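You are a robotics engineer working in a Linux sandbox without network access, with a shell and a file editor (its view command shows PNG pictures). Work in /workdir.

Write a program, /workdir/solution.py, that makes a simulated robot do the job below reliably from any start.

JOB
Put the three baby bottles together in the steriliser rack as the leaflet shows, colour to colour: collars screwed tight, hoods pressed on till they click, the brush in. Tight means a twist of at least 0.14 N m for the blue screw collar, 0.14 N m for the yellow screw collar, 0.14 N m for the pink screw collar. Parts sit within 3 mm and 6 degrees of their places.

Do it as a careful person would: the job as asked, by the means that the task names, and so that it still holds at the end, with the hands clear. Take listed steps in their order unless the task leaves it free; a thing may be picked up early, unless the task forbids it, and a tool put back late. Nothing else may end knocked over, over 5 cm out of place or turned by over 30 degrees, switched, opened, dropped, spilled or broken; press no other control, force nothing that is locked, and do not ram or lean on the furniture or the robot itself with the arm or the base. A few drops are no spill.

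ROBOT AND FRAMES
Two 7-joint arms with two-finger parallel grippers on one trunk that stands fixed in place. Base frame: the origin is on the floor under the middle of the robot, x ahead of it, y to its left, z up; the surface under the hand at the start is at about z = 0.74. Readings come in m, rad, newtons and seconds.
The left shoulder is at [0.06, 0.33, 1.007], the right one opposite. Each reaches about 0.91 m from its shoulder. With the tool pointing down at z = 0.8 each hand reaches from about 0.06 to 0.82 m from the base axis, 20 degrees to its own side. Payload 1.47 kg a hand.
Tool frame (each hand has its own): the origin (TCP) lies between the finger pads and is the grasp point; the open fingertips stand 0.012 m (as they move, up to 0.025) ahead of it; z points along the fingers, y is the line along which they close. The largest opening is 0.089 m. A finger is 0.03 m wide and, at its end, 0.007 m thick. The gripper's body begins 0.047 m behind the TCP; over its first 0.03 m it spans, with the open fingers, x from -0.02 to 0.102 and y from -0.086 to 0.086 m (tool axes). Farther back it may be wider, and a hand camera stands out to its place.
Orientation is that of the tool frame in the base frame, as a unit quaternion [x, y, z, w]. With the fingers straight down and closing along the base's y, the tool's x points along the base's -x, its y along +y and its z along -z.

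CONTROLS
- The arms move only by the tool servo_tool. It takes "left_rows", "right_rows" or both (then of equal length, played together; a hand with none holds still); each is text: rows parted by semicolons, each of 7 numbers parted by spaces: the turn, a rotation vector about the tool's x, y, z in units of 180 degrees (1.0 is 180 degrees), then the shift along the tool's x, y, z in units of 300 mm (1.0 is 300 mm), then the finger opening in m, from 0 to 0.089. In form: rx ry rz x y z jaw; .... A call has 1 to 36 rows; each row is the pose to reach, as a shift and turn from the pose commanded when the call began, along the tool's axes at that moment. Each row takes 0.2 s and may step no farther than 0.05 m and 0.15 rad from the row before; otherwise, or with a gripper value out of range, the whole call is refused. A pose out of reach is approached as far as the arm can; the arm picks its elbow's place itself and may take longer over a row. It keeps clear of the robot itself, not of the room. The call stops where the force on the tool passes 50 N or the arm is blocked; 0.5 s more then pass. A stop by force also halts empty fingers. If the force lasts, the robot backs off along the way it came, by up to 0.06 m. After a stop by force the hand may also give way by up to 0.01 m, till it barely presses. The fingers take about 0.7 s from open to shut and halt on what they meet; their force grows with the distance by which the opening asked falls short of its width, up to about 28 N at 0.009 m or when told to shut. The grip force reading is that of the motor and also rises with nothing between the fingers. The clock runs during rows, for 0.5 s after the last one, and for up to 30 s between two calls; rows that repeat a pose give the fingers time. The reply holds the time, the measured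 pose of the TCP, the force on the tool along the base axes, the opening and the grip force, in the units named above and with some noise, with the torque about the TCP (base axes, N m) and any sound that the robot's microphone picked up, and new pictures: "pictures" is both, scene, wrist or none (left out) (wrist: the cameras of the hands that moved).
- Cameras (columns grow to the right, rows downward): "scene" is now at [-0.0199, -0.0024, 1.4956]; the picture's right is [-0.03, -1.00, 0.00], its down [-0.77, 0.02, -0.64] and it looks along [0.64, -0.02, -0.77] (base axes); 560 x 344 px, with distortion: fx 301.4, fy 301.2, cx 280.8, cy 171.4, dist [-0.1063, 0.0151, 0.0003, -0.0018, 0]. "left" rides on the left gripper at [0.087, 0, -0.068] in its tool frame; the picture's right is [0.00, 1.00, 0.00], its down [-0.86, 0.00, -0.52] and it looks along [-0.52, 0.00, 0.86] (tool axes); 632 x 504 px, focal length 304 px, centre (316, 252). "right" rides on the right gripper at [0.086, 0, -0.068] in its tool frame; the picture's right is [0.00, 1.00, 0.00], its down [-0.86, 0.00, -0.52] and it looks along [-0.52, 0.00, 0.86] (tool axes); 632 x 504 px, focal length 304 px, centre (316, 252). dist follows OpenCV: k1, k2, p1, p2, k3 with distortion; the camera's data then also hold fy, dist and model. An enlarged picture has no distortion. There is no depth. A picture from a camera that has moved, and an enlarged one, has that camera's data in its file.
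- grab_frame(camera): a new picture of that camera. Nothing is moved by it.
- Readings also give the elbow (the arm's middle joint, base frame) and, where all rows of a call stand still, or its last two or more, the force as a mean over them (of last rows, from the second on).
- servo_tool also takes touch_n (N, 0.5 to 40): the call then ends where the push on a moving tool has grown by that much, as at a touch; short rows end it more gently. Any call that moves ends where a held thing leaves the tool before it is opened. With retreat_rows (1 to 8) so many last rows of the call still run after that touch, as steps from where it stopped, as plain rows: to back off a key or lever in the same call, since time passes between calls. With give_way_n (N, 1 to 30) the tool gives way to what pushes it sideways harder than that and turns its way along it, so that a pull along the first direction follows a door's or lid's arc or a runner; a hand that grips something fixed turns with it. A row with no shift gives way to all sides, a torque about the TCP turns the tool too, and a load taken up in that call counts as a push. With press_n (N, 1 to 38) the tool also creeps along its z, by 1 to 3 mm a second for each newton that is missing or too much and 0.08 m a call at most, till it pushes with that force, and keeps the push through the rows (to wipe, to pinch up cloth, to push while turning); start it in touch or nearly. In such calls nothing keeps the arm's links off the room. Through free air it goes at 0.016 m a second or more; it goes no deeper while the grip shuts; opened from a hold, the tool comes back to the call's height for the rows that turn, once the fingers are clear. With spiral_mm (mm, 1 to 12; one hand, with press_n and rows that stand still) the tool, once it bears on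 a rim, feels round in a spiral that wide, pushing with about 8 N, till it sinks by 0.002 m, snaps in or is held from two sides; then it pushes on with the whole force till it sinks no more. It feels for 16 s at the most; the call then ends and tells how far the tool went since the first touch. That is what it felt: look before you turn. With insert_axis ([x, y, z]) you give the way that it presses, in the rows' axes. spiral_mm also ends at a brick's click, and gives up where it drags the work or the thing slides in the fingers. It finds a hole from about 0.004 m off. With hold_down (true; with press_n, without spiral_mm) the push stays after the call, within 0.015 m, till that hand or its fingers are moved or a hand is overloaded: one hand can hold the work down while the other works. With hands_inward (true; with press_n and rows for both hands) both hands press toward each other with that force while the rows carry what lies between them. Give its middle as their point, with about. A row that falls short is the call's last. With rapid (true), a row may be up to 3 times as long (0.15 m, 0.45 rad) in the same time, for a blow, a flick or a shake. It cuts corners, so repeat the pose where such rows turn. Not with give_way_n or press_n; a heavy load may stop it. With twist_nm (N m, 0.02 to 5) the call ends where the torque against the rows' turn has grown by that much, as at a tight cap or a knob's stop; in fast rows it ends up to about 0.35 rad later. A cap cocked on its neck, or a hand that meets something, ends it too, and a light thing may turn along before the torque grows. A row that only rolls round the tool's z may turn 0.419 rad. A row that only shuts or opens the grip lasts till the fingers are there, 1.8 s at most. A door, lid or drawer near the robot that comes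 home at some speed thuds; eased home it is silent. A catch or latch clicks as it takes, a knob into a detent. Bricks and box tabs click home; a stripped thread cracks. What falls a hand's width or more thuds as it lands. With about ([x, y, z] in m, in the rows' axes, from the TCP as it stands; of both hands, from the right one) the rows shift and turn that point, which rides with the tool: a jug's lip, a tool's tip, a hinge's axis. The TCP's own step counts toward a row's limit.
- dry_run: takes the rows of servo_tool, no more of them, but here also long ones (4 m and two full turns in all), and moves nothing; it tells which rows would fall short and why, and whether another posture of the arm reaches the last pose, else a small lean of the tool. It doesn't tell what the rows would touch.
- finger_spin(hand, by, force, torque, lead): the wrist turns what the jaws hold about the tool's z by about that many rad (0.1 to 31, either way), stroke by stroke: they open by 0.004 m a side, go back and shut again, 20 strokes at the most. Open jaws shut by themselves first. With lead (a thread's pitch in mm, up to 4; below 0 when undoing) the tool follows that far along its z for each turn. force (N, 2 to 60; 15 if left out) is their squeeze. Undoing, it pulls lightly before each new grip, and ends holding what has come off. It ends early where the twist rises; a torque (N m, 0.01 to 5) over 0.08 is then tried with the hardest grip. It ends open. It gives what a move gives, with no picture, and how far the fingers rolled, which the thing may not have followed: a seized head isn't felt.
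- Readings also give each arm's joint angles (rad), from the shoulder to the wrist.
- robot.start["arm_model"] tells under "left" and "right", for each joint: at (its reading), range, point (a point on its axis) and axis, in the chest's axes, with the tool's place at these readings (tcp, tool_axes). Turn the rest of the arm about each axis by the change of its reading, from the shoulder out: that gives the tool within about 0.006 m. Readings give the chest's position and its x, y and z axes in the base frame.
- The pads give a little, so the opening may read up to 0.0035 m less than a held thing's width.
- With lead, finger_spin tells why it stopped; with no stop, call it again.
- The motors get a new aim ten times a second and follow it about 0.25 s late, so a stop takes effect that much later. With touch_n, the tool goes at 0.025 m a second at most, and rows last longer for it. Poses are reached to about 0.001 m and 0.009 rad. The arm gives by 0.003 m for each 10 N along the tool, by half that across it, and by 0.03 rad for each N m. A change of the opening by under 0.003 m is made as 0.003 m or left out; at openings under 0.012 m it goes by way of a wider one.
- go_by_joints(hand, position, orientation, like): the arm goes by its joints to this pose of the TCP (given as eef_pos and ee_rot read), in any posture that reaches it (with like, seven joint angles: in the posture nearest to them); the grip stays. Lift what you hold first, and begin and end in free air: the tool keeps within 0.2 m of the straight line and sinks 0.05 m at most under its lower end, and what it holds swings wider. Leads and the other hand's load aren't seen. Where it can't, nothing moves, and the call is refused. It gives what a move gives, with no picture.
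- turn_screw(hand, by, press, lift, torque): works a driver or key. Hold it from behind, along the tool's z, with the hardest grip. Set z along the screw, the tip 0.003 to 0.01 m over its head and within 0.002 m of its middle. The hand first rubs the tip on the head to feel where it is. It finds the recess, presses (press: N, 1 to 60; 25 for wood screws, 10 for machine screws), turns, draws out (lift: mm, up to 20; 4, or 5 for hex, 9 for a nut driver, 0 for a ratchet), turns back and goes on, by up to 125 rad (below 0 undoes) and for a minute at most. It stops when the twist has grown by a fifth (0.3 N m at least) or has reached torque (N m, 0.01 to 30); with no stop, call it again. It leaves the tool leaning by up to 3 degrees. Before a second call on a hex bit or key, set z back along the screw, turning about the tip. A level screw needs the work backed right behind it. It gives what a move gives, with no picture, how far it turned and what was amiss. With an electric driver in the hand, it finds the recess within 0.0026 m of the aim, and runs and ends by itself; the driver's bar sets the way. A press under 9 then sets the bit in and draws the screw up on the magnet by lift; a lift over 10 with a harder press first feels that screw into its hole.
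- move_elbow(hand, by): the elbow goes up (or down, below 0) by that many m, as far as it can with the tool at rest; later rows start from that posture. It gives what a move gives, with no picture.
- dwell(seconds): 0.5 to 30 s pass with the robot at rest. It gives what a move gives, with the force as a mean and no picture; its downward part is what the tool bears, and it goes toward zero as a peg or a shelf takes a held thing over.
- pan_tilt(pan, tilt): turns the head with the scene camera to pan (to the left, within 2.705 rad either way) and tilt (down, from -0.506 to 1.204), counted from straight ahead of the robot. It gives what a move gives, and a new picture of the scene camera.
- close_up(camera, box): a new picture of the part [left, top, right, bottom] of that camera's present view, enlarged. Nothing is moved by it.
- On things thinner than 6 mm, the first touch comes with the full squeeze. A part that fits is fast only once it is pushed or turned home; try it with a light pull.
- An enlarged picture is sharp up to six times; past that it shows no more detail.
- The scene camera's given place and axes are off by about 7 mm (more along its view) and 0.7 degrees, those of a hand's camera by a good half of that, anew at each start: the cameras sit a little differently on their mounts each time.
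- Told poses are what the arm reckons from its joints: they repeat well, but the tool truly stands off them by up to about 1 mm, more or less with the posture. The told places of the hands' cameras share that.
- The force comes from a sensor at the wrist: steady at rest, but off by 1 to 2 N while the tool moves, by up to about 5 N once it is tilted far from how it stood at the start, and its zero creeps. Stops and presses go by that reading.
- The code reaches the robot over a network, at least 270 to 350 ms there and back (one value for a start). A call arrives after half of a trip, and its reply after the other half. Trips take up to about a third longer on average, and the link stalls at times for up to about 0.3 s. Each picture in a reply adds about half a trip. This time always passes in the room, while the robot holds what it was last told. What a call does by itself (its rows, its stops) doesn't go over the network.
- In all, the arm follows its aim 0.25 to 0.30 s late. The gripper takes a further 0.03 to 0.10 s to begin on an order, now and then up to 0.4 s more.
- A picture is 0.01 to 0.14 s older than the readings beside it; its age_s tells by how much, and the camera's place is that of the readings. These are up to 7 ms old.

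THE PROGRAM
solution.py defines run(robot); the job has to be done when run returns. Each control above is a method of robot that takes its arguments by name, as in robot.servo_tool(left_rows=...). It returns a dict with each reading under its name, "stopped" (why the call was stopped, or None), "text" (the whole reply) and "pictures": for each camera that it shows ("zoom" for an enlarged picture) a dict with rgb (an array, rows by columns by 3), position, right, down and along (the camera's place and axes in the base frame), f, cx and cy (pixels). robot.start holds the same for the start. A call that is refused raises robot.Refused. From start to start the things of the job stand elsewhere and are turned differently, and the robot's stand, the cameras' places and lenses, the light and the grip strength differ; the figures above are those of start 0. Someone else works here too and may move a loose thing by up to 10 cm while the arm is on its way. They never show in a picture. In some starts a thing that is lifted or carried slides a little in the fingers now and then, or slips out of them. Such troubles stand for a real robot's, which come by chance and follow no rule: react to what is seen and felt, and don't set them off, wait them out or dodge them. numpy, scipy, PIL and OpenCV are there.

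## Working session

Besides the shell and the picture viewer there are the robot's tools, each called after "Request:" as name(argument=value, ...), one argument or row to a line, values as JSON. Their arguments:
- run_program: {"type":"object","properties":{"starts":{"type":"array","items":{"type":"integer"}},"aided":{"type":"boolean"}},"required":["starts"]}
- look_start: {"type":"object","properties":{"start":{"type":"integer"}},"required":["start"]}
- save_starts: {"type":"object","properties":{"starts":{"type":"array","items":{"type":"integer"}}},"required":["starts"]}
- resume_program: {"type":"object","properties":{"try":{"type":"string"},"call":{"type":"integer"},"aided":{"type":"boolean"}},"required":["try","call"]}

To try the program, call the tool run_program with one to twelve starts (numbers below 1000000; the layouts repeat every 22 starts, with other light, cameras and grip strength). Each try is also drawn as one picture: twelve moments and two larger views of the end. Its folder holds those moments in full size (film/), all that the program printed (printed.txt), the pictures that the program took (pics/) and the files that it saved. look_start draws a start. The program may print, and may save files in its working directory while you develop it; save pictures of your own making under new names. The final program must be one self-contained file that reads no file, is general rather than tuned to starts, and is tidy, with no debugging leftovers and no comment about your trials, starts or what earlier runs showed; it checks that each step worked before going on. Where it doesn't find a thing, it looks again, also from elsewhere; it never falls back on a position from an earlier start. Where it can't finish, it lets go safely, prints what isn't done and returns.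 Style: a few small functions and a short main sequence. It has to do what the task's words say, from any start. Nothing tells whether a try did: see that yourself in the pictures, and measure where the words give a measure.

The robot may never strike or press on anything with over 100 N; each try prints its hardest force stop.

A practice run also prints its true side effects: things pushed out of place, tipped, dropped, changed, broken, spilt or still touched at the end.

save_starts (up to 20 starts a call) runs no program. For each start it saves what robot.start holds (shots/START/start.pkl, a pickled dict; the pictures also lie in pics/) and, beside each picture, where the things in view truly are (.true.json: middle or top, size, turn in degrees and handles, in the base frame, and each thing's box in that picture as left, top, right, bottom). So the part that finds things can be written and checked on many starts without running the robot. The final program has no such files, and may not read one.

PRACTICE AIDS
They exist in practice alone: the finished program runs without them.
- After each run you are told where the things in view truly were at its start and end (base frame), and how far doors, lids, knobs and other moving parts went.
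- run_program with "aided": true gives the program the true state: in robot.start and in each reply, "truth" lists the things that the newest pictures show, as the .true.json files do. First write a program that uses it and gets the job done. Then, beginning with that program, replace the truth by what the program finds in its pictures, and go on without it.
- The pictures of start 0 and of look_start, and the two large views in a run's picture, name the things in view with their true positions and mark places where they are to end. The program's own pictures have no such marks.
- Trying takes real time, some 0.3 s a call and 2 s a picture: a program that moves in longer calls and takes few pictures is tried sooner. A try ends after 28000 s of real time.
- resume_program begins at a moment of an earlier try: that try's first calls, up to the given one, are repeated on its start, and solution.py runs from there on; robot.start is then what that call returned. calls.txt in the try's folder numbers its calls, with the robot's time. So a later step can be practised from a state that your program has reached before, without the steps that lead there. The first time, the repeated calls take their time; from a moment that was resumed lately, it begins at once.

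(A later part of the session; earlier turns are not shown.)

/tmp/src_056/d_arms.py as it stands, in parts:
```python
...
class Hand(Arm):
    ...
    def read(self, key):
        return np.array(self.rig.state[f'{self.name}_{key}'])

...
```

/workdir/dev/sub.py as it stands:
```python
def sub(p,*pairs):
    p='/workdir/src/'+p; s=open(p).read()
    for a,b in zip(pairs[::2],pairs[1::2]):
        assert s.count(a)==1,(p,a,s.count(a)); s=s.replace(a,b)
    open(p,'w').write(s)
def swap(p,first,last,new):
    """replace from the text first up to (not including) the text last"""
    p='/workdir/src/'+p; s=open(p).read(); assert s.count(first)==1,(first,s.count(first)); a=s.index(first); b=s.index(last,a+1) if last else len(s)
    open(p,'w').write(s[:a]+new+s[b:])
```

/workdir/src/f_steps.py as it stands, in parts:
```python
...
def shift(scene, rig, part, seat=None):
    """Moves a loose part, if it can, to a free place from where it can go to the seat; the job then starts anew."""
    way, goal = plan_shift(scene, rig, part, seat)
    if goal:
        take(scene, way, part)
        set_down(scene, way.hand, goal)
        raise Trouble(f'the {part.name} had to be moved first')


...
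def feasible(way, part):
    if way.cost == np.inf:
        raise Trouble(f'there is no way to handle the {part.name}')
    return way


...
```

```bash
cd /workdir; cat src/b_see.py
```

```text
# ---------------------------------------------------------------- seeing

def sample(image, pixels):
    u = (pixels - .5).astype(np.float32)
    return cv2.remap(image, u[..., 0], u[..., 1], cv2.INTER_LINEAR, borderMode=cv2.BORDER_CONSTANT)


def peak(gain, offsets):
    """Where the gain peaks along each line, to a fraction of a pixel."""
    near = np.abs(offsets - offsets[gain.argmax(1), None]) < 1.6
    weight = np.maximum(gain - gain.max(1, keepdims=True) / 2, 0) * near + 1e-9
    return (weight * offsets).sum(1) / weight.sum(1)


def white_balance(rgb):
    """Gains that turn the commonest light colour, the table's, to grey."""
    pixels = rgb[::4, ::4].reshape(-1, 3) + 1.
    pixels = pixels[(pixels.min(1) > 70) & (pixels.max(1) < 250)]
    tints, tint = np.log(pixels[:, ::2] / pixels[:, 1:2]), np.array([.03, -.06])
    for radius in (.25, .12, .06, .04):
        near = np.abs(tints - tint).max(1) < radius
        tint = np.median(tints[near], 0) if near.any() else tint
    return np.exp(-np.array([tint[0], 0, tint[1]], np.float32))


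def find_mount(picture, width):
    """The camera's true place on the gripper, from the outline of the open fingers in its picture."""
    def pixel(points, error):
        q = (points - CAMERA[:3, 3] - error[:3]) @ CAMERA[:3, :3] @ turn(error[3:])
        return q[..., :2] / q[..., 2:] * picture['f'] + [picture['cx'], picture['cy']]

    points = np.linspace(FINGER_EDGES[:, :3], FINGER_EDGES[:, 3:], 12).reshape(-1, 3) + Y * width / 2
    along = points + np.tile(FINGER_EDGES[:, 3:] - FINGER_EDGES[:, :3], (12, 1)) * .01
    inside = 0 * points + [.003, width / 2 + .005, -.006]
    points, along, inside = (np.vstack([a, a * [1, -1, 1]]) for a in (points, along, inside))
    error, grey = np.zeros(6), picture['rgb'].max(2).astype(np.float32)
    u = pixel(points, error)
    n = (pixel(along, error) - u)[:, ::-1] * [1, -1]
    n *= (np.sign(((u - pixel(inside, error)) * n).sum(1)) / norm(n, axis=1))[:, None]
    shifts = np.array(list(itertools.product(np.linspace(-.011, .011, 23), repeat=3)))
    dark, u = cv2.GaussianBlur(np.clip(grey, 35, 75), (0, 0), 2), pixel(points - shifts[:, None], error)
    error[:3] = shifts[(sample(dark, u + 3 * n) - sample(dark, u - 3 * n)).mean(1).argmax()]
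    for reach in (6, 4, 4):
        u, offsets = pixel(points, error), np.arange(-reach, reach + .01, .25)
        lines = sample(grey, u[:, None] + n[:, None] * offsets[:, None])
        rise = np.maximum(lines[:, 6:] - lines[:, :-6], 0) * (lines[:, :-6] < 70)
        edge, found = u + n * peak(rise, offsets[3:-3])[:, None], rise.max(1) > 15
        error = least_squares(lambda e: np.r_[((pixel(points, e) - edge) * n).sum(1) * found / .4, e / .004],
                              error, loss='soft_l1', x_scale=.001).x
    return frame(CAMERA[:3, :3] @ turn(error[3:]), CAMERA[:3, 3] + error[:3]) @ LENS


OCTAGON = np.array([X, Y, (X + Y) / 2 ** .5, (X - Y) / 2 ** .5, UP]).T


def hidden(eye, points, boxes):
    """Which of the lines from the eye to the points pass through one of the boxes."""
    cuts = (boxes - eye) / (points - eye + 1e-12)[:, None, None]
    enter, leave = cuts.min(2).max(2), cuts.max(2).min(2)
    return ((enter < leave) & (leave > 0) & (enter < .98)).any(1)


class View:
    """A picture of a hand camera with its colour masks. Its things and screens (pose, boxes) hide what lies behind."""

    def __init__(self, picture, tcp, width, mount, gains):
        axes = np.array([picture['right'], picture['down'], picture['along']]).T
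        self.tool = frame(Rotation.from_matrix(axes @ CAMERA[:3, :3].T).as_matrix(), tcp)
        self.axes, self.eye = (self.tool @ mount)[:3, :3], (self.tool @ mount)[:3, 3]
        self.focal, self.centre = picture['f'], np.array([picture['cx'], picture['cy']])
        self.size = np.array(picture['rgb'].shape[1::-1])
        self.things, self.screens = [], [(self.tool, gripper_boxes(width, inset=0)[:-2])]
        self.rgb = cv2.GaussianBlur(picture['rgb'].astype(np.float32), (0, 0), .7) * gains / 255
        hue, saturation, value = cv2.split(cv2.cvtColor(self.rgb, cv2.COLOR_RGB2HSV))
        hue, saturation = (hue + 60) % 360 - 60, saturation * (saturation * value > .05)
        self.masks, self.faint = ({colour: ((hue > low) & (hue <= high) & (saturation > least * share)) * np.uint8(255)
                                   for colour, (low, high, least) in HUES.items()} for share in (1, .55))
        self.open = np.full(hue.shape, 255, np.uint8)
        for box in self.screens[0][1]:
            hull = cv2.convexHull(self.pixel(carry(self.tool, corners([box]))).astype(np.int32))
            cv2.fillConvexPoly(self.open, hull, 0)

    def pixel(self, points):
        q = (points - self.eye) @ self.axes
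        return q[..., :2] / np.maximum(q[..., 2:], .008) * self.focal + self.centre

    def among(self, things, point):
        """The same view, in which the things near the point hide what lies behind them."""
        view = copy.copy(self)
        view.things = [thing for thing in things if norm((thing.middle - point)[:2]) < .25]
        return view

    def shows(self, points, part=None):
        """Which of the points, those of the part, lie in the picture and before every screen and every other thing."""
        u = self.pixel(points)
        shown = ((u > 5) & (u < self.size - 5)).all(1)
        for pose, boxes in self.screens:
            shown &= ~hidden(carry(inv(pose), self.eye), carry(inv(pose), points), boxes)
        for thing in self.things if part else []:
            inside = thing.shape.radius <= part.shape.radius and part.middle[2] < thing.top < part.top + .01
            if not inside or norm((thing.middle - part.middle)[:2]) > .02:
                shown &= ~hidden(*(carry(inv(thing.pose), p) @ OCTAGON for p in (self.eye, points)), thing.shape.prisms)
        return shown


def outline(part, shape, view):
    """The outline of a coloured layer of the part in a view: points, outward normals and lengths in pixels."""
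    mesh = carry(part.pose, shape.mesh)
    u = view.pixel(mesh)
    low, high = (np.clip(c, 0, view.size).astype(int) for c in (u.min((0, 1)) - 4, u.max((0, 1)) + 5))
    facing = ((carry(inv(part.pose), view.eye) - shape.faces) * shape.normals).sum(-1) > 0
    front = facing & shape.coloured[:, None]
    if (high - low).min() < 6 or not front.any() or part.end_on(view.eye):
        return np.zeros((0, 3)), np.zeros((0, 2)), np.zeros(0)
    drawn, a = np.zeros((high - low)[::-1], np.uint8), ((u - low - .5) * 16).astype(np.int32)
    b = np.roll(a, -1, 1)
    for faces, shade in (front, 255), (facing & shape.white[:, None], 128):
        for quad in np.stack([a[:-1], b[:-1], b[1:], a[1:]], 2)[faces]:
            cv2.fillConvexPoly(drawn, quad, shade, cv2.LINE_8, 4)
    rims, flanks = np.diff(front, axis=0, prepend=False, append=False), front != np.roll(front, 1, 1)
    starts, ends = np.vstack([mesh[rims], mesh[:-1][flanks]]), np.vstack([np.roll(mesh, -1, 1)[rims], mesh[1:][flanks]])
    points, n = (starts + ends) / 2, (view.pixel(ends) - view.pixel(starts))[:, ::-1] * [1, -1]
    length = norm(n, axis=1) + 1e-9
    n /= length[:, None]
    side = sample(drawn, view.pixel(points)[:, None] - low + n[:, None] * [[-1.8], [1.8]]) @ [1., -1.]
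    keep = (np.abs(side) > 180) & (length > .3) & view.shows(points, part)
    return points[keep], n[keep] * np.sign(side[keep, None]), length[keep]


Edges = namedtuple('Edges', 'view points normals length miss found scale')


def edges(parts, views, reach):
    """For each part and view, how far outside the outline the colour's edge lies (miss), searched within reach."""
    for part, view in itertools.product(parts, views):
        points, n, length = map(np.concatenate, zip(*(outline(part, layer, view) for layer in part.shape.layers)))
        if len(points):
            scale = view.focal / ((points.mean(0) - view.eye) @ view.axes[:, 2])
            span = np.clip(reach * scale, 3, 40)
            offsets = np.arange(-span - 2, span + 2.01, .5)
            lines = view.pixel(points)[:, None] + n[:, None] * offsets[:, None]
            glancing = part.kind == 'bottle' and part.end_on(view.eye, .55)  # its bands look pale from there
            mask = sample((view.faint if glancing else view.masks)[part.colour], lines) / 255
            rgb, offsets = sample(view.rgb, lines), offsets[4:-4]
            if len(part.shape.layers) > 1:
                tint = rgb @ np.cos(np.radians(np.mean(HUES[part.colour][:2]) - np.array([0, 120, 240])))
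                gain = np.maximum(tint[:, 3:-5] - tint[:, 5:-3], 0) * (tint[:, :-8] > 0)
            else:
                gain = norm(rgb[:, 5:-3] - rgb[:, 3:-5], axis=2) * np.maximum(mask[:, :-8] - mask[:, 8:], 0)
            gain /= 1 + (offsets / span) ** 2
            yield Edges(view, points, n, length / scale, (peak(gain, offsets) + .28) / scale, gain.max(1) > .012, scale)


# How far a fit may be expected to shift along and turn about x, y and z, and the reaches of its rounds.
FREE, RESTING = (.01, .01, .01, .3, .3, .3), (.01, .01, .002, .2, .2, .2)
STANDING, SEATED = (.005, .005, .0001, .0002, .0002, .05), (.002, .002, .002, .005, .005, .02)
HELD, SLIPPED = (.001, .0002, .001, .003, .008, .003), (.004, .0003, .004, .005, .12, .005)
STACKED = (.004, .004, .001, .0002, .0002, .03)
COARSE, FINE = (.012, .008, .005), (.005, .003, .002, .0015)
# The agreements from which a part counts as found anew and as seen where it was expected, and below which as gone.
SURE, LIKELY, GONE = .4, .3, .33


def fit(parts, views, doubt, reaches=FINE, about=None):
    """The motion that takes the parts' outlines onto the edges of their colours; doubt counts in the frame about."""
    about = frame(p=np.mean([part.middle for part in parts], 0)) if about is None else about
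    prior, total, motion, axes = np.diag(1 / np.square(doubt)), np.zeros(6), np.eye(4), about[:3, :3].T
    if len(parts) == 1:  # a round part's spin about its own axis does not show, so it is left as it is
        prior[3:, 3:] += np.outer(*[axes @ parts[0].pose[:3, 2]] * 2) * 1e9
    for reach in reaches:
        pivot, rows = carry(motion, about[:3, 3]), [np.zeros((0, 9))]
        for e in edges([part.at(motion @ part.pose) for part in parts], views, reach):
            steps = np.stack([a + 0 * e.points for a in axes] + [np.cross(a, e.points - pivot) for a in axes])
            slopes = ((e.view.pixel(e.points + steps * 1e-4) - e.view.pixel(e.points)) * e.normals).sum(-1) / 1e-4
            noise = np.full(len(e.miss), max(.0003, .5 / e.scale))
            rows.append(np.c_[slopes.T / e.scale, e.miss, e.length * e.found / .004, noise])
        rows, step = np.vstack(rows), np.zeros(6)
        slopes, (miss, weight, noise) = rows[:, :6], rows[:, 6:].T
        for share in (1, .5, .25):
            w = weight / noise ** 2 / (1 + ((miss - slopes @ step) / np.maximum(noise, reach * share)) ** 2) ** 2
            step = np.linalg.solve(slopes.T * w @ slopes + prior, slopes.T * w @ miss - prior @ total)
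        total += step
        motion = frame(turn(step[3:] @ axes), pivot + step[:3] @ axes) @ moved(motion, -pivot)
    return motion


def fitted(part, views, *how):
    return part.at(fit([part], views, *how) @ part.pose)


def agreement(parts, views, default=0.):
    """The share of the visible outlines that lies on edges of their colours; default if next to nothing shows."""
    hit, seen = .02 * default, .02
    for e in edges(parts, views, .002):
        seen += e.length.sum()
        hit += (e.length * e.found / (1 + (e.miss / max(1 / e.scale, .0007)) ** 4)).sum()
    return hit / seen


def track(parts, views, doubt, about=None):
    """The agreement and the motion of the better of a narrow and a wide fit."""
    motions = [fit(parts, views, doubt, reaches, about) for reaches in (FINE, COARSE + FINE)]
    scores = [agreement([part.at(motion @ part.pose) for part in parts], views) for motion in motions]
    return max(scores), motions[np.argmax(scores)]


def votes(views, colour, points):
    """For each point of a grid, the share of the views open to it that show the colour there."""
    hits = seen = np.zeros(points.shape[:-1], np.float32)
    for view in views:
        u = view.pixel(points)
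        hits, seen = hits + sample(view.masks[colour] & view.open, u) / 255, seen + sample(view.open, u) / 255
    return hits / (seen + .5)


def level_grid(z):
    x, y = np.meshgrid(np.arange(.2, 1.05, .004), np.arange(-.7, .8, .004), indexing='ij')
    return np.stack([x, y, z + 0 * x], -1).astype(np.float32)


def spots(views, colour):
    """Places near the table where most views show the colour, the clearest first."""
    share = np.max([votes(views, colour, level_grid(z)) for z in np.arange(TABLE + .008, TABLE + .06, .008)], 0)
    share = cv2.GaussianBlur((share ** 3).astype(np.float32), (0, 0), 4.5)
    tops = (share > .02) & (share == cv2.dilate(share, np.ones((7, 7), np.uint8)))
    return level_grid(0)[tops][np.argsort(-share[tops])]
```

```bash
cd /workdir; python3 - <<'E'
exec(open('/workdir/dev/sub.py').read())
sub('f_steps.py',"""        shift(scene, rig, part, seat)
    hand = feasible(way, part).hand
""","""        shift(scene, rig, part, seat)
    if way.cost == np.inf:
        shift(scene, rig, part)
    hand = feasible(way, part).hand
""")
E
src/build dev "MOST=10"
```

```text
1652 lines
```

Request:
run_program(
  starts=[120,121,122,123,124,125,126,127,128,129,132,133],
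  aided=true,
)

```text
start 120: the program ran to its end; ended at 1503 s after 511 calls; force stops 0; side effects: none; picture: runs/060_start120/film.png
truly, at the start (base frame, m): blue baby bottle middle [0.694, -0.259, 0.808], turned 109.0 degrees; vent tube middle [0.454, 0.131, 0.76], turned 31.0 degrees; rubber teat middle [0.442, 0.414, 0.767], turned 177.0 degrees; yellow baby bottle middle [0.613, 0.26, 0.808], turned -117.0 degrees; vent tube middle [0.774, 0.392, 0.76], turned -128.0 degrees; rubber teat middle [0.677, 0.04, 0.773], turned 3.0 degrees; pink baby bottle middle [0.875, -0.226, 0.768], turned -88.0 degrees; vent tube middle [0.445, 0.223, 0.759], turned 104.0 degrees; rubber teat middle [0.733, 0.08, 0.773], turned 176.0 degrees; teat brush middle [0.735, -0.059, 0.808], turned 35.0 degrees; blue screw collar middle [0.502, -0.165, 0.766], turned 179.0 degrees; blue bottle hood middle [0.683, 0.446, 0.773], turned 128.0 degrees; yellow screw collar middle [0.619, -0.32, 0.766], turned 92.0 degrees; yellow bottle hood middle [0.481, -0.289, 0.773], turned 40.0 degrees; pink screw collar middle [0.596, -0.224, 0.766], turned -24.0 degrees; pink bottle hood middle [0.468, 0.259, 0.773], turned 18.0 degrees
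truly, at the end (base frame, m): blue baby bottle middle [0.545, 0.149, 0.816], turned 156.0 degrees; yellow baby bottle middle [0.545, 0.054, 0.816], turned -163.0 degrees; vent tube middle [0.545, -0.04, 0.851], turned 106.0 degrees; pink baby bottle middle [0.545, -0.041, 0.816], turned -90.0 degrees; teat brush middle [0.607, 0.007, 0.816], turned 58.0 degrees; blue screw collar middle [0.545, 0.149, 0.874], turned -156.0 degrees; blue bottle hood middle [0.545, 0.149, 0.904], turned 101.0 degrees; yellow screw collar middle [0.545, 0.054, 0.874], turned 124.0 degrees; yellow bottle hood middle [0.545, 0.054, 0.904], turned 87.0 degrees; pink screw collar middle [0.545, -0.041, 0.874], turned -14.0 degrees; pink bottle hood middle [0.545, -0.041, 0.904], turned 1.0 degrees
Looking again: there is no way to handle the pink bottle.
Looking again: there is no way to handle the pink bottle.
Looking again: the pink bottle had to be moved first.
Looking again: the part does not sit in its place.
All done.
real 2056 s, sim 1502.5 s

start 121: the program ran to its end; ended at 1326 s after 456 calls; force stops 0; side effects: none; picture: runs/060_start121/film.png
truly, at the start (base frame, m): blue baby bottle middle [0.723, -0.037, 0.808], turned -90.0 degrees; rubber teat middle [0.585, 0.409, 0.773], turned -18.0 degrees; yellow baby bottle middle [0.729, 0.285, 0.808], turned -34.0 degrees; vent tube middle [0.471, 0.567, 0.777], turned 41.0 degrees; rubber teat middle [0.776, 0.403, 0.773], turned -104.0 degrees; pink baby bottle middle [0.744, -0.119, 0.808], turned -81.0 degrees; vent tube middle [0.447, 0.217, 0.777], turned 118.0 degrees; rubber teat middle [0.442, 0.378, 0.767], turned 26.0 degrees; teat brush middle [0.722, 0.047, 0.808], turned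 -6.0 degrees; blue screw collar middle [0.506, -0.056, 0.766], turned -152.0 degrees; blue bottle hood middle [0.684, 0.175, 0.773], turned -13.0 degrees; yellow screw collar middle [0.516, -0.223, 0.766], turned 46.0 degrees; yellow bottle hood middle [0.634, -0.243, 0.773], turned 42.0 degrees; pink screw collar middle [0.618, -0.035, 0.766], turned 84.0 degrees; pink bottle hood middle [0.698, 0.428, 0.773], turned -22.0 degrees; steriliser rack middle [0.565, 0.153, 0.77], turned -90.0 degrees
truly, at the end (base frame, m): blue baby bottle middle [0.544, 0.247, 0.816], turned -67.0 degrees; yellow baby bottle middle [0.544, 0.152, 0.816], turned -68.0 degrees; pink baby bottle middle [0.544, 0.057, 0.816], turned -90.0 degrees; teat brush middle [0.606, 0.104, 0.816], turned 3.0 degrees; blue screw collar middle [0.544, 0.247, 0.874], turned -113.0 degrees; blue bottle hood middle [0.544, 0.247, 0.904], turned -1.0 degrees; yellow screw collar middle [0.544, 0.152, 0.874], turned 90.0 degrees; yellow bottle hood middle [0.544, 0.152, 0.904], turned 110.0 degrees; pink screw collar middle [0.544, 0.057, 0.874], turned 79.0 degrees; pink bottle hood middle [0.544, 0.057, 0.904], turned -60.0 degrees
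Looking again: the part does not sit in its place.
All done.
real 1897 s, sim 1326.2 s

start 122: the program ran to its end; ended at 1453 s after 489 calls; force stops 0; side effects: none; picture: runs/060_start122/film.png
truly, at the start (base frame, m): blue baby bottle middle [0.658, -0.278, 0.808], turned -125.0 degrees; vent tube middle [0.462, 0.312, 0.766], turned 172.0 degrees; rubber teat middle [0.606, 0.263, 0.773], turned -84.0 degrees; yellow baby bottle middle [0.704, -0.017, 0.808], turned 179.0 degrees; vent tube middle [0.471, 0.155, 0.766], turned -6.0 degrees; rubber teat middle [0.753, 0.052, 0.773], turned 13.0 degrees; pink baby bottle middle [0.736, -0.431, 0.808], turned -49.0 degrees; vent tube middle [0.749, 0.314, 0.766], turned -162.0 degrees; rubber teat middle [0.6, 0.396, 0.752], turned 177.0 degrees; teat brush middle [0.675, -0.204, 0.808], turned 165.0 degrees; blue screw collar middle [0.622, -0.391, 0.766], turned -101.0 degrees; blue bottle hood middle [0.586, 0.166, 0.773], turned -85.0 degrees; yellow screw collar middle [0.444, -0.228, 0.762], turned 168.0 degrees; yellow bottle hood middle [0.466, -0.441, 0.77], turned -106.0 degrees; pink screw collar middle [0.45, -0.311, 0.764], turned 142.0 degrees; pink bottle hood middle [0.739, 0.187, 0.773], turned -151.0 degrees
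truly, at the end (base frame, m): blue baby bottle middle [0.545, 0.048, 0.816], turned -87.0 degrees; yellow baby bottle middle [0.545, -0.048, 0.816], turned 161.0 degrees; vent tube middle [0.546, -0.143, 0.851], turned -5.0 degrees; pink baby bottle middle [0.546, -0.143, 0.816], turned -16.0 degrees; teat brush middle [0.607, -0.094, 0.816], turned -179.0 degrees; blue screw collar middle [0.545, 0.048, 0.874], turned -72.0 degrees; blue bottle hood middle [0.545, 0.048, 0.904], turned -96.0 degrees; yellow screw collar middle [0.545, -0.048, 0.874], turned 137.0 degrees; yellow bottle hood middle [0.545, -0.048, 0.904], turned -86.0 degrees; pink screw collar middle [0.546, -0.143, 0.874], turned -120.0 degrees; pink bottle hood middle [0.546, -0.143, 0.904], turned -172.0 degrees
Looking again: the part does not sit in its place.
Looking again: the part does not sit in its place.
All done.
real 1971 s, sim 1452.5 s

start 123: the program ran to its end; ended at 1569 s after 529 calls; force stops 1, the hardest at 50 N; side effects: none; picture: runs/060_start123/film.png
truly, at the start (base frame, m): blue baby bottle middle [0.681, -0.145, 0.808], turned -167.0 degrees; vent tube middle [0.727, 0.208, 0.766], turned 25.0 degrees; rubber teat middle [0.791, 0.376, 0.768], turned -178.0 degrees; yellow baby bottle middle [0.705, 0.129, 0.808], turned -87.0 degrees; vent tube middle [0.633, 0.176, 0.766], turned 92.0 degrees; rubber teat middle [0.577, 0.233, 0.773], turned -161.0 degrees; pink baby bottle middle [0.861, -0.3, 0.768], turned -90.0 degrees; vent tube middle [0.504, 0.237, 0.766], turned 90.0 degrees; rubber teat middle [0.675, 0.36, 0.773], turned 134.0 degrees; teat brush middle [0.756, -0.203, 0.808], turned -5.0 degrees; blue screw collar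 middle [0.446, -0.09, 0.763], turned 59.0 degrees; blue bottle hood middle [0.442, -0.001, 0.769], turned 154.0 degrees; yellow screw collar middle [0.579, -0.212, 0.766], turned 154.0 degrees; yellow bottle hood middle [0.488, -0.251, 0.773], turned -149.0 degrees; pink screw collar middle [0.674, 0.06, 0.766], turned -89.0 degrees; pink bottle hood middle [0.542, 0.374, 0.773], turned -62.0 degrees
truly, at the end (base frame, m): blue baby bottle middle [0.544, 0.099, 0.816], turned -149.0 degrees; vent tube middle [0.544, 0.003, 0.851], turned 129.0 degrees; yellow baby bottle middle [0.544, 0.004, 0.816], turned -112.0 degrees; pink baby bottle middle [0.545, -0.091, 0.816], turned 121.0 degrees; teat brush middle [0.606, -0.043, 0.816], turned 13.0 degrees; blue screw collar middle [0.544, 0.099, 0.874], turned 73.0 degrees; blue bottle hood middle [0.544, 0.099, 0.904], turned -76.0 degrees; yellow screw collar middle [0.544, 0.004, 0.874], turned -171.0 degrees; yellow bottle hood middle [0.544, 0.004, 0.904], turned -134.0 degrees; pink screw collar middle [0.545, -0.091, 0.874], turned -102.0 degrees; pink bottle hood middle [0.545, -0.091, 0.904], turned -128.0 degrees
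Looking again: the pink bottle had to be moved first.
Looking again: the pink bottle had to be moved first.
Looking again: the teat had to be moved first.
Looking again: the blue hood had to be moved first.
All done.
real 2081 s, sim 1568.7 s

start 124: the program ran to its end; ended at 1402 s after 471 calls; force stops 0; side effects: none; picture: runs/060_start124/film.png
truly, at the start (base frame, m): blue baby bottle middle [0.721, -0.022, 0.808], turned -168.0 degrees; vent tube middle [0.608, 0.419, 0.766], turned 98.0 degrees; rubber teat middle [0.794, 0.489, 0.767], turned -91.0 degrees; yellow baby bottle middle [0.684, 0.519, 0.808], turned 34.0 degrees; vent tube middle [0.562, 0.567, 0.777], turned 59.0 degrees; rubber teat middle [0.439, 0.22, 0.767], turned 156.0 degrees; pink baby bottle middle [0.746, -0.226, 0.808], turned 136.0 degrees; vent tube middle [0.453, 0.306, 0.777], turned 79.0 degrees; rubber teat middle [0.748, 0.207, 0.773], turned -175.0 degrees; teat brush middle [0.74, -0.116, 0.808], turned -40.0 degrees; blue screw collar middle [0.446, -0.044, 0.763], turned 43.0 degrees; blue bottle hood middle [0.478, 0.42, 0.773], turned -7.0 degrees; yellow screw collar middle [0.577, -0.198, 0.766], turned -35.0 degrees; yellow bottle hood middle [0.623, -0.122, 0.773], turned 90.0 degrees; pink screw collar middle [0.581, -0.041, 0.766], turned 30.0 degrees; pink bottle hood middle [0.72, 0.403, 0.773], turned -101.0 degrees
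truly, at the end (base frame, m): blue baby bottle middle [0.545, 0.248, 0.816], turned -159.0 degrees; yellow baby bottle middle [0.545, 0.153, 0.816], turned -10.0 degrees; pink baby bottle middle [0.545, 0.058, 0.816], turned 155.0 degrees; teat brush middle [0.606, 0.106, 0.816], turned -7.0 degrees; blue screw collar middle [0.545, 0.248, 0.874], turned 56.0 degrees; blue bottle hood middle [0.545, 0.248, 0.904], turned -25.0 degrees; yellow screw collar middle [0.545, 0.153, 0.874], turned -10.0 degrees; yellow bottle hood middle [0.545, 0.153, 0.904], turned 123.0 degrees; pink screw collar middle [0.545, 0.058, 0.874], turned 32.0 degrees; pink bottle hood middle [0.545, 0.058, 0.904], turned -124.0 degrees
Looking again: the teat is not where it was.
Looking again: the teat had to be moved first.
All done.
real 1869 s, sim 1402.2 s

start 125: the program ran to its end; ended at 1401 s after 474 calls; force stops 0; side effects: none; picture: runs/060_start125/film.png
truly, at the start (base frame, m): blue baby bottle middle [0.7, -0.232, 0.808], turned -78.0 degrees; vent tube middle [0.601, 0.55, 0.76], turned -51.0 degrees; rubber teat middle [0.772, 0.506, 0.773], turned 94.0 degrees; yellow baby bottle middle [0.647, 0.434, 0.808], turned 92.0 degrees; vent tube middle [0.719, 0.166, 0.766], turned 135.0 degrees; rubber teat middle [0.504, 0.572, 0.767], turned -145.0 degrees; pink baby bottle middle [0.731, -0.074, 0.808], turned -118.0 degrees; vent tube middle [0.629, 0.336, 0.766], turned 175.0 degrees; rubber teat middle [0.672, 0.538, 0.773], turned -166.0 degrees; teat brush middle [0.678, 0.019, 0.808], turned 172.0 degrees; blue screw collar middle [0.546, -0.176, 0.766], turned -175.0 degrees; blue bottle hood middle [0.446, 0.18, 0.77],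 turned -107.0 degrees; yellow screw collar middle [0.542, -0.263, 0.762], turned 108.0 degrees; yellow bottle hood middle [0.443, -0.152, 0.769], turned 131.0 degrees; pink screw collar middle [0.447, -0.058, 0.763], turned -101.0 degrees; pink bottle hood middle [0.563, 0.428, 0.773], turned 77.0 degrees
truly, at the end (base frame, m): blue baby bottle middle [0.545, 0.248, 0.816], turned -31.0 degrees; yellow baby bottle middle [0.544, 0.153, 0.816], turned 48.0 degrees; pink baby bottle middle [0.544, 0.058, 0.816], turned -94.0 degrees; teat brush middle [0.606, 0.106, 0.816], turned -171.0 degrees; blue screw collar middle [0.545, 0.248, 0.874], turned -128.0 degrees; blue bottle hood middle [0.545, 0.248, 0.904], turned -69.0 degrees; yellow screw collar middle [0.544, 0.153, 0.874], turned -158.0 degrees; yellow bottle hood middle [0.544, 0.153, 0.904], turned 113.0 degrees; pink screw collar middle [0.544, 0.058, 0.874], turned -49.0 degrees; pink bottle hood middle [0.544, 0.058, 0.904], turned 48.0 degrees
Looking again: the blue hood had to be moved first.
All done.
real 1949 s, sim 1400.7 s

start 126: the program ran to its end; ended at 1339 s after 467 calls; force stops 0; side effects: none; picture: runs/060_start126/film.png
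truly, at the start (base frame, m): blue baby bottle middle [0.679, -0.261, 0.808], turned -127.0 degrees; vent tube middle [0.462, 0.422, 0.759], turned -127.0 degrees; rubber teat middle [0.592, 0.438, 0.773], turned -128.0 degrees; yellow baby bottle middle [0.748, 0.242, 0.808], turned 94.0 degrees; vent tube middle [0.607, 0.25, 0.766], turned 170.0 degrees; pink baby bottle middle [0.677, -0.027, 0.808], turned 100.0 degrees; vent tube middle [0.719, 0.146, 0.766], turned 65.0 degrees; rubber teat middle [0.538, 0.272, 0.773], turned -1.0 degrees; teat brush middle [0.75, -0.31, 0.808], turned -150.0 degrees; blue screw collar middle [0.544, -0.264, 0.766], turned -97.0 degrees; blue bottle hood middle [0.66, 0.403, 0.773], turned 7.0 degrees; yellow screw collar middle [0.611, -0.159, 0.766], turned -137.0 degrees; yellow bottle hood middle [0.446, 0.062, 0.77], turned 135.0 degrees; pink screw collar middle [0.446, -0.127, 0.763], turned -22.0 degrees; pink bottle hood middle [0.674, 0.332, 0.773], turned -73.0 degrees; steriliser rack middle [0.565, 0.053, 0.77], turned -90.0 degrees
truly, at the end (base frame, m): blue baby bottle middle [0.545, 0.148, 0.816], turned -86.0 degrees; yellow baby bottle middle [0.545, 0.053, 0.816], turned 52.0 degrees; pink baby bottle middle [0.544, -0.042, 0.816], turned 96.0 degrees; teat brush middle [0.606, 0.005, 0.816], turned -111.0 degrees; blue screw collar middle [0.545, 0.148, 0.874], turned -70.0 degrees; blue bottle hood middle [0.545, 0.148, 0.904], turned -21.0 degrees; yellow screw collar middle [0.545, 0.053, 0.874], turned -116.0 degrees; yellow bottle hood middle [0.545, 0.053, 0.904], turned 157.0 degrees; pink screw collar middle [0.544, -0.042, 0.874], turned 85.0 degrees; pink bottle hood middle [0.544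, -0.042, 0.904], turned -87.0 degrees
Looking again: the yellow hood had to be moved first.
All done.
real 1838 s, sim 1338.5 s

start 127: the program ran to its end; ended at 1286 s after 439 calls; force stops 0; side effects: none; picture: runs/060_start127/film.png
truly, at the start (base frame, m): blue baby bottle middle [0.769, -0.265, 0.808], turned -141.0 degrees; vent tube middle [0.482, 0.514, 0.777], turned -157.0 degrees; rubber teat middle [0.731, 0.494, 0.773], turned 48.0 degrees; yellow baby bottle middle [0.723, 0.293, 0.808], turned -90.0 degrees; vent tube middle [0.606, 0.495, 0.761], turned -6.0 degrees; rubber teat middle [0.549, 0.279, 0.773], turned -54.0 degrees; pink baby bottle middle [0.757, -0.159, 0.808], turned 1.0 degrees; vent tube middle [0.667, 0.283, 0.766], turned -106.0 degrees; rubber teat middle [0.44, 0.303, 0.767], turned 136.0 degrees; teat brush middle [0.687, 0.015, 0.808], turned -85.0 degrees; blue screw collar middle [0.623, -0.187, 0.766], turned 38.0 degrees; blue bottle hood middle [0.613, 0.331, 0.773], turned -144.0 degrees; yellow screw collar middle [0.483, -0.307, 0.764], turned 7.0 degrees; yellow bottle hood middle [0.563, -0.089, 0.773], turned -139.0 degrees; pink screw collar middle [0.446, -0.025, 0.763], turned -111.0 degrees; pink bottle hood middle [0.675, 0.375, 0.773], turned 104.0 degrees
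truly, at the end (base frame, m): blue baby bottle middle [0.544, 0.198, 0.816], turned -93.0 degrees; yellow baby bottle middle [0.544, 0.103, 0.816], turned -121.0 degrees; vent tube middle [0.544, 0.008, 0.851], turned 89.0 degrees; pink baby bottle middle [0.544, 0.008, 0.816], turned 27.0 degrees; teat brush middle [0.605, 0.056, 0.816], turned -72.0 degrees; blue screw collar middle [0.544, 0.198, 0.874], turned 70.0 degrees; blue bottle hood middle [0.544, 0.198, 0.904], turned -153.0 degrees; yellow screw collar middle [0.544, 0.103, 0.874], turned 93.0 degrees; yellow bottle hood middle [0.544, 0.103, 0.904], turned -111.0 degrees; pink screw collar middle [0.544, 0.008, 0.874], turned -43.0 degrees; pink bottle hood middle [0.544, 0.008, 0.904], turned 77.0 degrees
All done.
real 1801 s, sim 1285.9 s

start 128: the program ran to its end; ended at 1220 s after 437 calls; force stops 0; side effects: none; picture: runs/060_start128/film.png
truly, at the start (base frame, m): blue baby bottle middle [0.806, -0.121, 0.796], turned 121.0 degrees; vent tube middle [0.652, 0.396, 0.766], turned -90.0 degrees; rubber teat middle [0.705, 0.545, 0.773], turned 156.0 degrees; yellow baby bottle middle [0.361, 0.284, 0.768], turned 84.0 degrees; vent tube middle [0.637, 0.326, 0.766], turned -94.0 degrees; rubber teat middle [0.74, 0.353, 0.773], turned -119.0 degrees; pink baby bottle middle [0.683, -0.217, 0.808], turned -74.0 degrees; vent tube middle [0.517, 0.568, 0.76], turned -7.0 degrees; rubber teat middle [0.461, 0.118, 0.773], turned 106.0 degrees; teat brush middle [0.732, -0.039, 0.808], turned -118.0 degrees; blue screw collar middle [0.492, -0.091, 0.766], turned -167.0 degrees; blue bottle hood middle [0.644, 0.477, 0.773], turned 168.0 degrees; yellow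 screw collar middle [0.626, -0.123, 0.766], turned 65.0 degrees; yellow bottle hood middle [0.608, -0.233, 0.773], turned 5.0 degrees; pink screw collar middle [0.718, 0.168, 0.766], turned 142.0 degrees; pink bottle hood middle [0.559, 0.356, 0.773], turned -51.0 degrees
truly, at the end (base frame, m): blue baby bottle middle [0.545, 0.247, 0.816], turned 150.0 degrees; yellow baby bottle middle [0.545, 0.152, 0.816], turned -68.0 degrees; pink baby bottle middle [0.546, 0.057, 0.816], turned -51.0 degrees; teat brush middle [0.607, 0.106, 0.816], turned -101.0 degrees; blue screw collar middle [0.545, 0.247, 0.874], turned -133.0 degrees; blue bottle hood middle [0.545, 0.247, 0.904], turned 152.0 degrees; yellow screw collar middle [0.545, 0.152, 0.874], turned 95.0 degrees; yellow bottle hood middle [0.545, 0.152, 0.904], turned 20.0 degrees; pink screw collar middle [0.546, 0.057, 0.874], turned 124.0 degrees; pink bottle hood middle [0.546, 0.057, 0.904], turned -89.0 degrees
All done.
real 1684 s, sim 1220.0 s

start 129: the program ran to its end; ended at 1636 s after 570 calls; force stops 0; side effects: none; picture: runs/060_start129/film.png
truly, at the start (base frame, m): blue baby bottle middle [0.814, -0.209, 0.796], turned 87.0 degrees; vent tube middle [0.655, 0.382, 0.766], turned 161.0 degrees; rubber teat middle [0.713, 0.234, 0.773], turned 15.0 degrees; yellow baby bottle middle [0.685, 0.07, 0.808], turned -161.0 degrees; vent tube middle [0.753, 0.501, 0.754], turned 162.0 degrees; rubber teat middle [0.482, 0.467, 0.768], turned -64.0 degrees; pink baby bottle middle [0.729, -0.107, 0.808], turned -74.0 degrees; vent tube middle [0.47, 0.377, 0.762], turned -86.0 degrees; rubber teat middle [0.545, 0.336, 0.773], turned 127.0 degrees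; teat brush middle [0.681, -0.032, 0.808], turned -128.0 degrees; blue screw collar middle [0.535, -0.14, 0.766], turned 62.0 degrees; blue bottle hood middle [0.378, 0.303, 0.761], turned 20.0 degrees; yellow screw collar middle [0.598, -0.306, 0.766], turned 177.0 degrees; yellow bottle hood middle [0.614, -0.194, 0.773], turned 178.0 degrees; pink screw collar middle [0.444, -0.014, 0.762], turned 136.0 degrees; pink bottle hood middle [0.729, 0.351, 0.773], turned 176.0 degrees
truly, at the end (base frame, m): blue baby bottle middle [0.543, 0.15, 0.816], turned 112.0 degrees; yellow baby bottle middle [0.544, 0.055, 0.816], turned -177.0 degrees; pink baby bottle middle [0.545, -0.04, 0.816], turned -66.0 degrees; teat brush middle [0.606, 0.009, 0.816], turned -121.0 degrees; blue screw collar middle [0.543, 0.15, 0.874], turned 110.0 degrees; blue bottle hood middle [0.543, 0.15, 0.904], turned -122.0 degrees; yellow screw collar middle [0.544, 0.055, 0.874], turned -148.0 degrees; yellow bottle hood middle [0.544, 0.055, 0.904], turned -153.0 degrees; pink screw collar middle [0.545, -0.04, 0.874], turned -103.0 degrees; pink bottle hood middle [0.545, -0.04, 0.904], turned 149.0 degrees
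Looking again: the yellow collar is not where it was.
Looking again: the blue hood had to be moved first.
Looking again: the blue hood does not go in.
Looking again: stopped in row 4 (left hand): the held thing left the tool; the commanded pose is now the measured one.
All done.
real 2126 s, sim 1636.1 s

start 132: the program ran to its end; ended at 1574 s after 536 calls; force stops 0; side effects: none; picture: runs/060_start132/film.png
truly, at the start (base frame, m): blue baby bottle middle [0.625, -0.441, 0.768], turned 180.0 degrees; vent tube middle [0.739, 0.248, 0.766], turned 45.0 degrees; rubber teat middle [0.577, 0.398, 0.773], turned -179.0 degrees; yellow baby bottle middle [0.667, 0.245, 0.808], turned 89.0 degrees; vent tube middle [0.448, 0.022, 0.777], turned -136.0 degrees; rubber teat middle [0.655, 0.392, 0.773], turned 11.0 degrees; pink baby bottle middle [0.757, -0.279, 0.808], turned -118.0 degrees; vent tube middle [0.782, 0.475, 0.754], turned -56.0 degrees; rubber teat middle [0.464, 0.316, 0.773], turned 25.0 degrees; teat brush middle [0.643, -0.157, 0.808], turned -163.0 degrees; blue screw collar middle [0.462, -0.157, 0.766], turned 25.0 degrees; blue bottle hood middle [0.679, 0.161, 0.773], turned -109.0 degrees; yellow screw collar middle [0.493, -0.361, 0.762], turned 17.0 degrees; yellow bottle hood middle [0.602, -0.222, 0.773], turned 67.0 degrees; pink screw collar middle [0.448, -0.265, 0.764], turned 138.0 degrees; pink bottle hood middle [0.552, 0.326, 0.773], turned -2.0 degrees
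truly, at the end (base frame, m): blue baby bottle middle [0.546, 0.149, 0.816], turned -25.0 degrees; yellow baby bottle middle [0.546, 0.054, 0.816], turned 81.0 degrees; pink baby bottle middle [0.545, -0.041, 0.816], turned -92.0 degrees; teat brush middle [0.607, 0.006, 0.816], turned -138.0 degrees; blue screw collar middle [0.546, 0.149, 0.874], turned 52.0 degrees; blue bottle hood middle [0.546, 0.149, 0.904], turned -102.0 degrees; yellow screw collar middle [0.546, 0.054, 0.874], turned 134.0 degrees; yellow bottle hood middle [0.546, 0.054, 0.904], turned 91.0 degrees; pink screw collar middle [0.545, -0.041, 0.874], turned 124.0 degrees; pink bottle hood middle [0.545, -0.041, 0.904], turned -32.0 degrees
Looking again: stopped (left hand): the held thing left the tool; the commanded pose is now the measured one.
Looking again: the part does not sit in its place.
Looking again: there is no way to handle the vent.
Looking again: there is no way to handle the vent.
Looking again: there is no way to handle the vent.
All done.
real 2120 s, sim 1574.3 s

start 133: the program ran to its end; ended at 1338 s after 464 calls; force stops 0; side effects: none; picture: runs/060_start133/film.png
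truly, at the start (base frame, m): blue baby bottle middle [0.681, -0.312, 0.808], turned 89.0 degrees; vent tube middle [0.553, 0.405, 0.766], turned -168.0 degrees; rubber teat middle [0.793, 0.352, 0.768], turned 4.0 degrees; yellow baby bottle middle [0.677, 0.178, 0.808], turned -173.0 degrees; vent tube middle [0.672, 0.414, 0.766], turned -51.0 degrees; rubber teat middle [0.414, 0.332, 0.752], turned -103.0 degrees; pink baby bottle middle [0.69, -0.046, 0.808], turned 170.0 degrees; vent tube middle [0.452, 0.02, 0.777], turned -169.0 degrees; rubber teat middle [0.626, 0.263, 0.773], turned -25.0 degrees; teat brush middle [0.823, -0.209, 0.796], turned 30.0 degrees; blue screw collar middle [0.501, -0.137, 0.766], turned 119.0 degrees; blue bottle hood middle [0.683, 0.042, 0.773], turned -148.0 degrees; yellow screw collar middle [0.464, -0.347, 0.762], turned -77.0 degrees; yellow bottle hood middle [0.614, -0.298, 0.773], turned -88.0 degrees; pink screw collar middle [0.616, -0.222, 0.766], turned 178.0 degrees; pink bottle hood middle [0.763, 0.434, 0.773], turned 176.0 degrees
truly, at the end (base frame, m): blue baby bottle middle [0.544, 0.148, 0.816], turned 139.0 degrees; yellow baby bottle middle [0.544, 0.053, 0.816], turned 158.0 degrees; pink baby bottle middle [0.544, -0.042, 0.816], turned 167.0 degrees; teat brush middle [0.606, 0.007, 0.816], turned 55.0 degrees; blue screw collar middle [0.544, 0.148, 0.874], turned 152.0 degrees; blue bottle hood middle [0.544, 0.148, 0.904], turned -130.0 degrees; yellow screw collar middle [0.544, 0.053, 0.874], turned 36.0 degrees; yellow bottle hood middle [0.544, 0.053, 0.904], turned -43.0 degrees; pink screw collar middle [0.544, -0.042, 0.874], turned 179.0 degrees; pink bottle hood middle [0.544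, -0.042, 0.904], turned 130.0 degrees
Looking again: the part does not sit in its place.
All done.
real 1816 s, sim 1337.7 s
```

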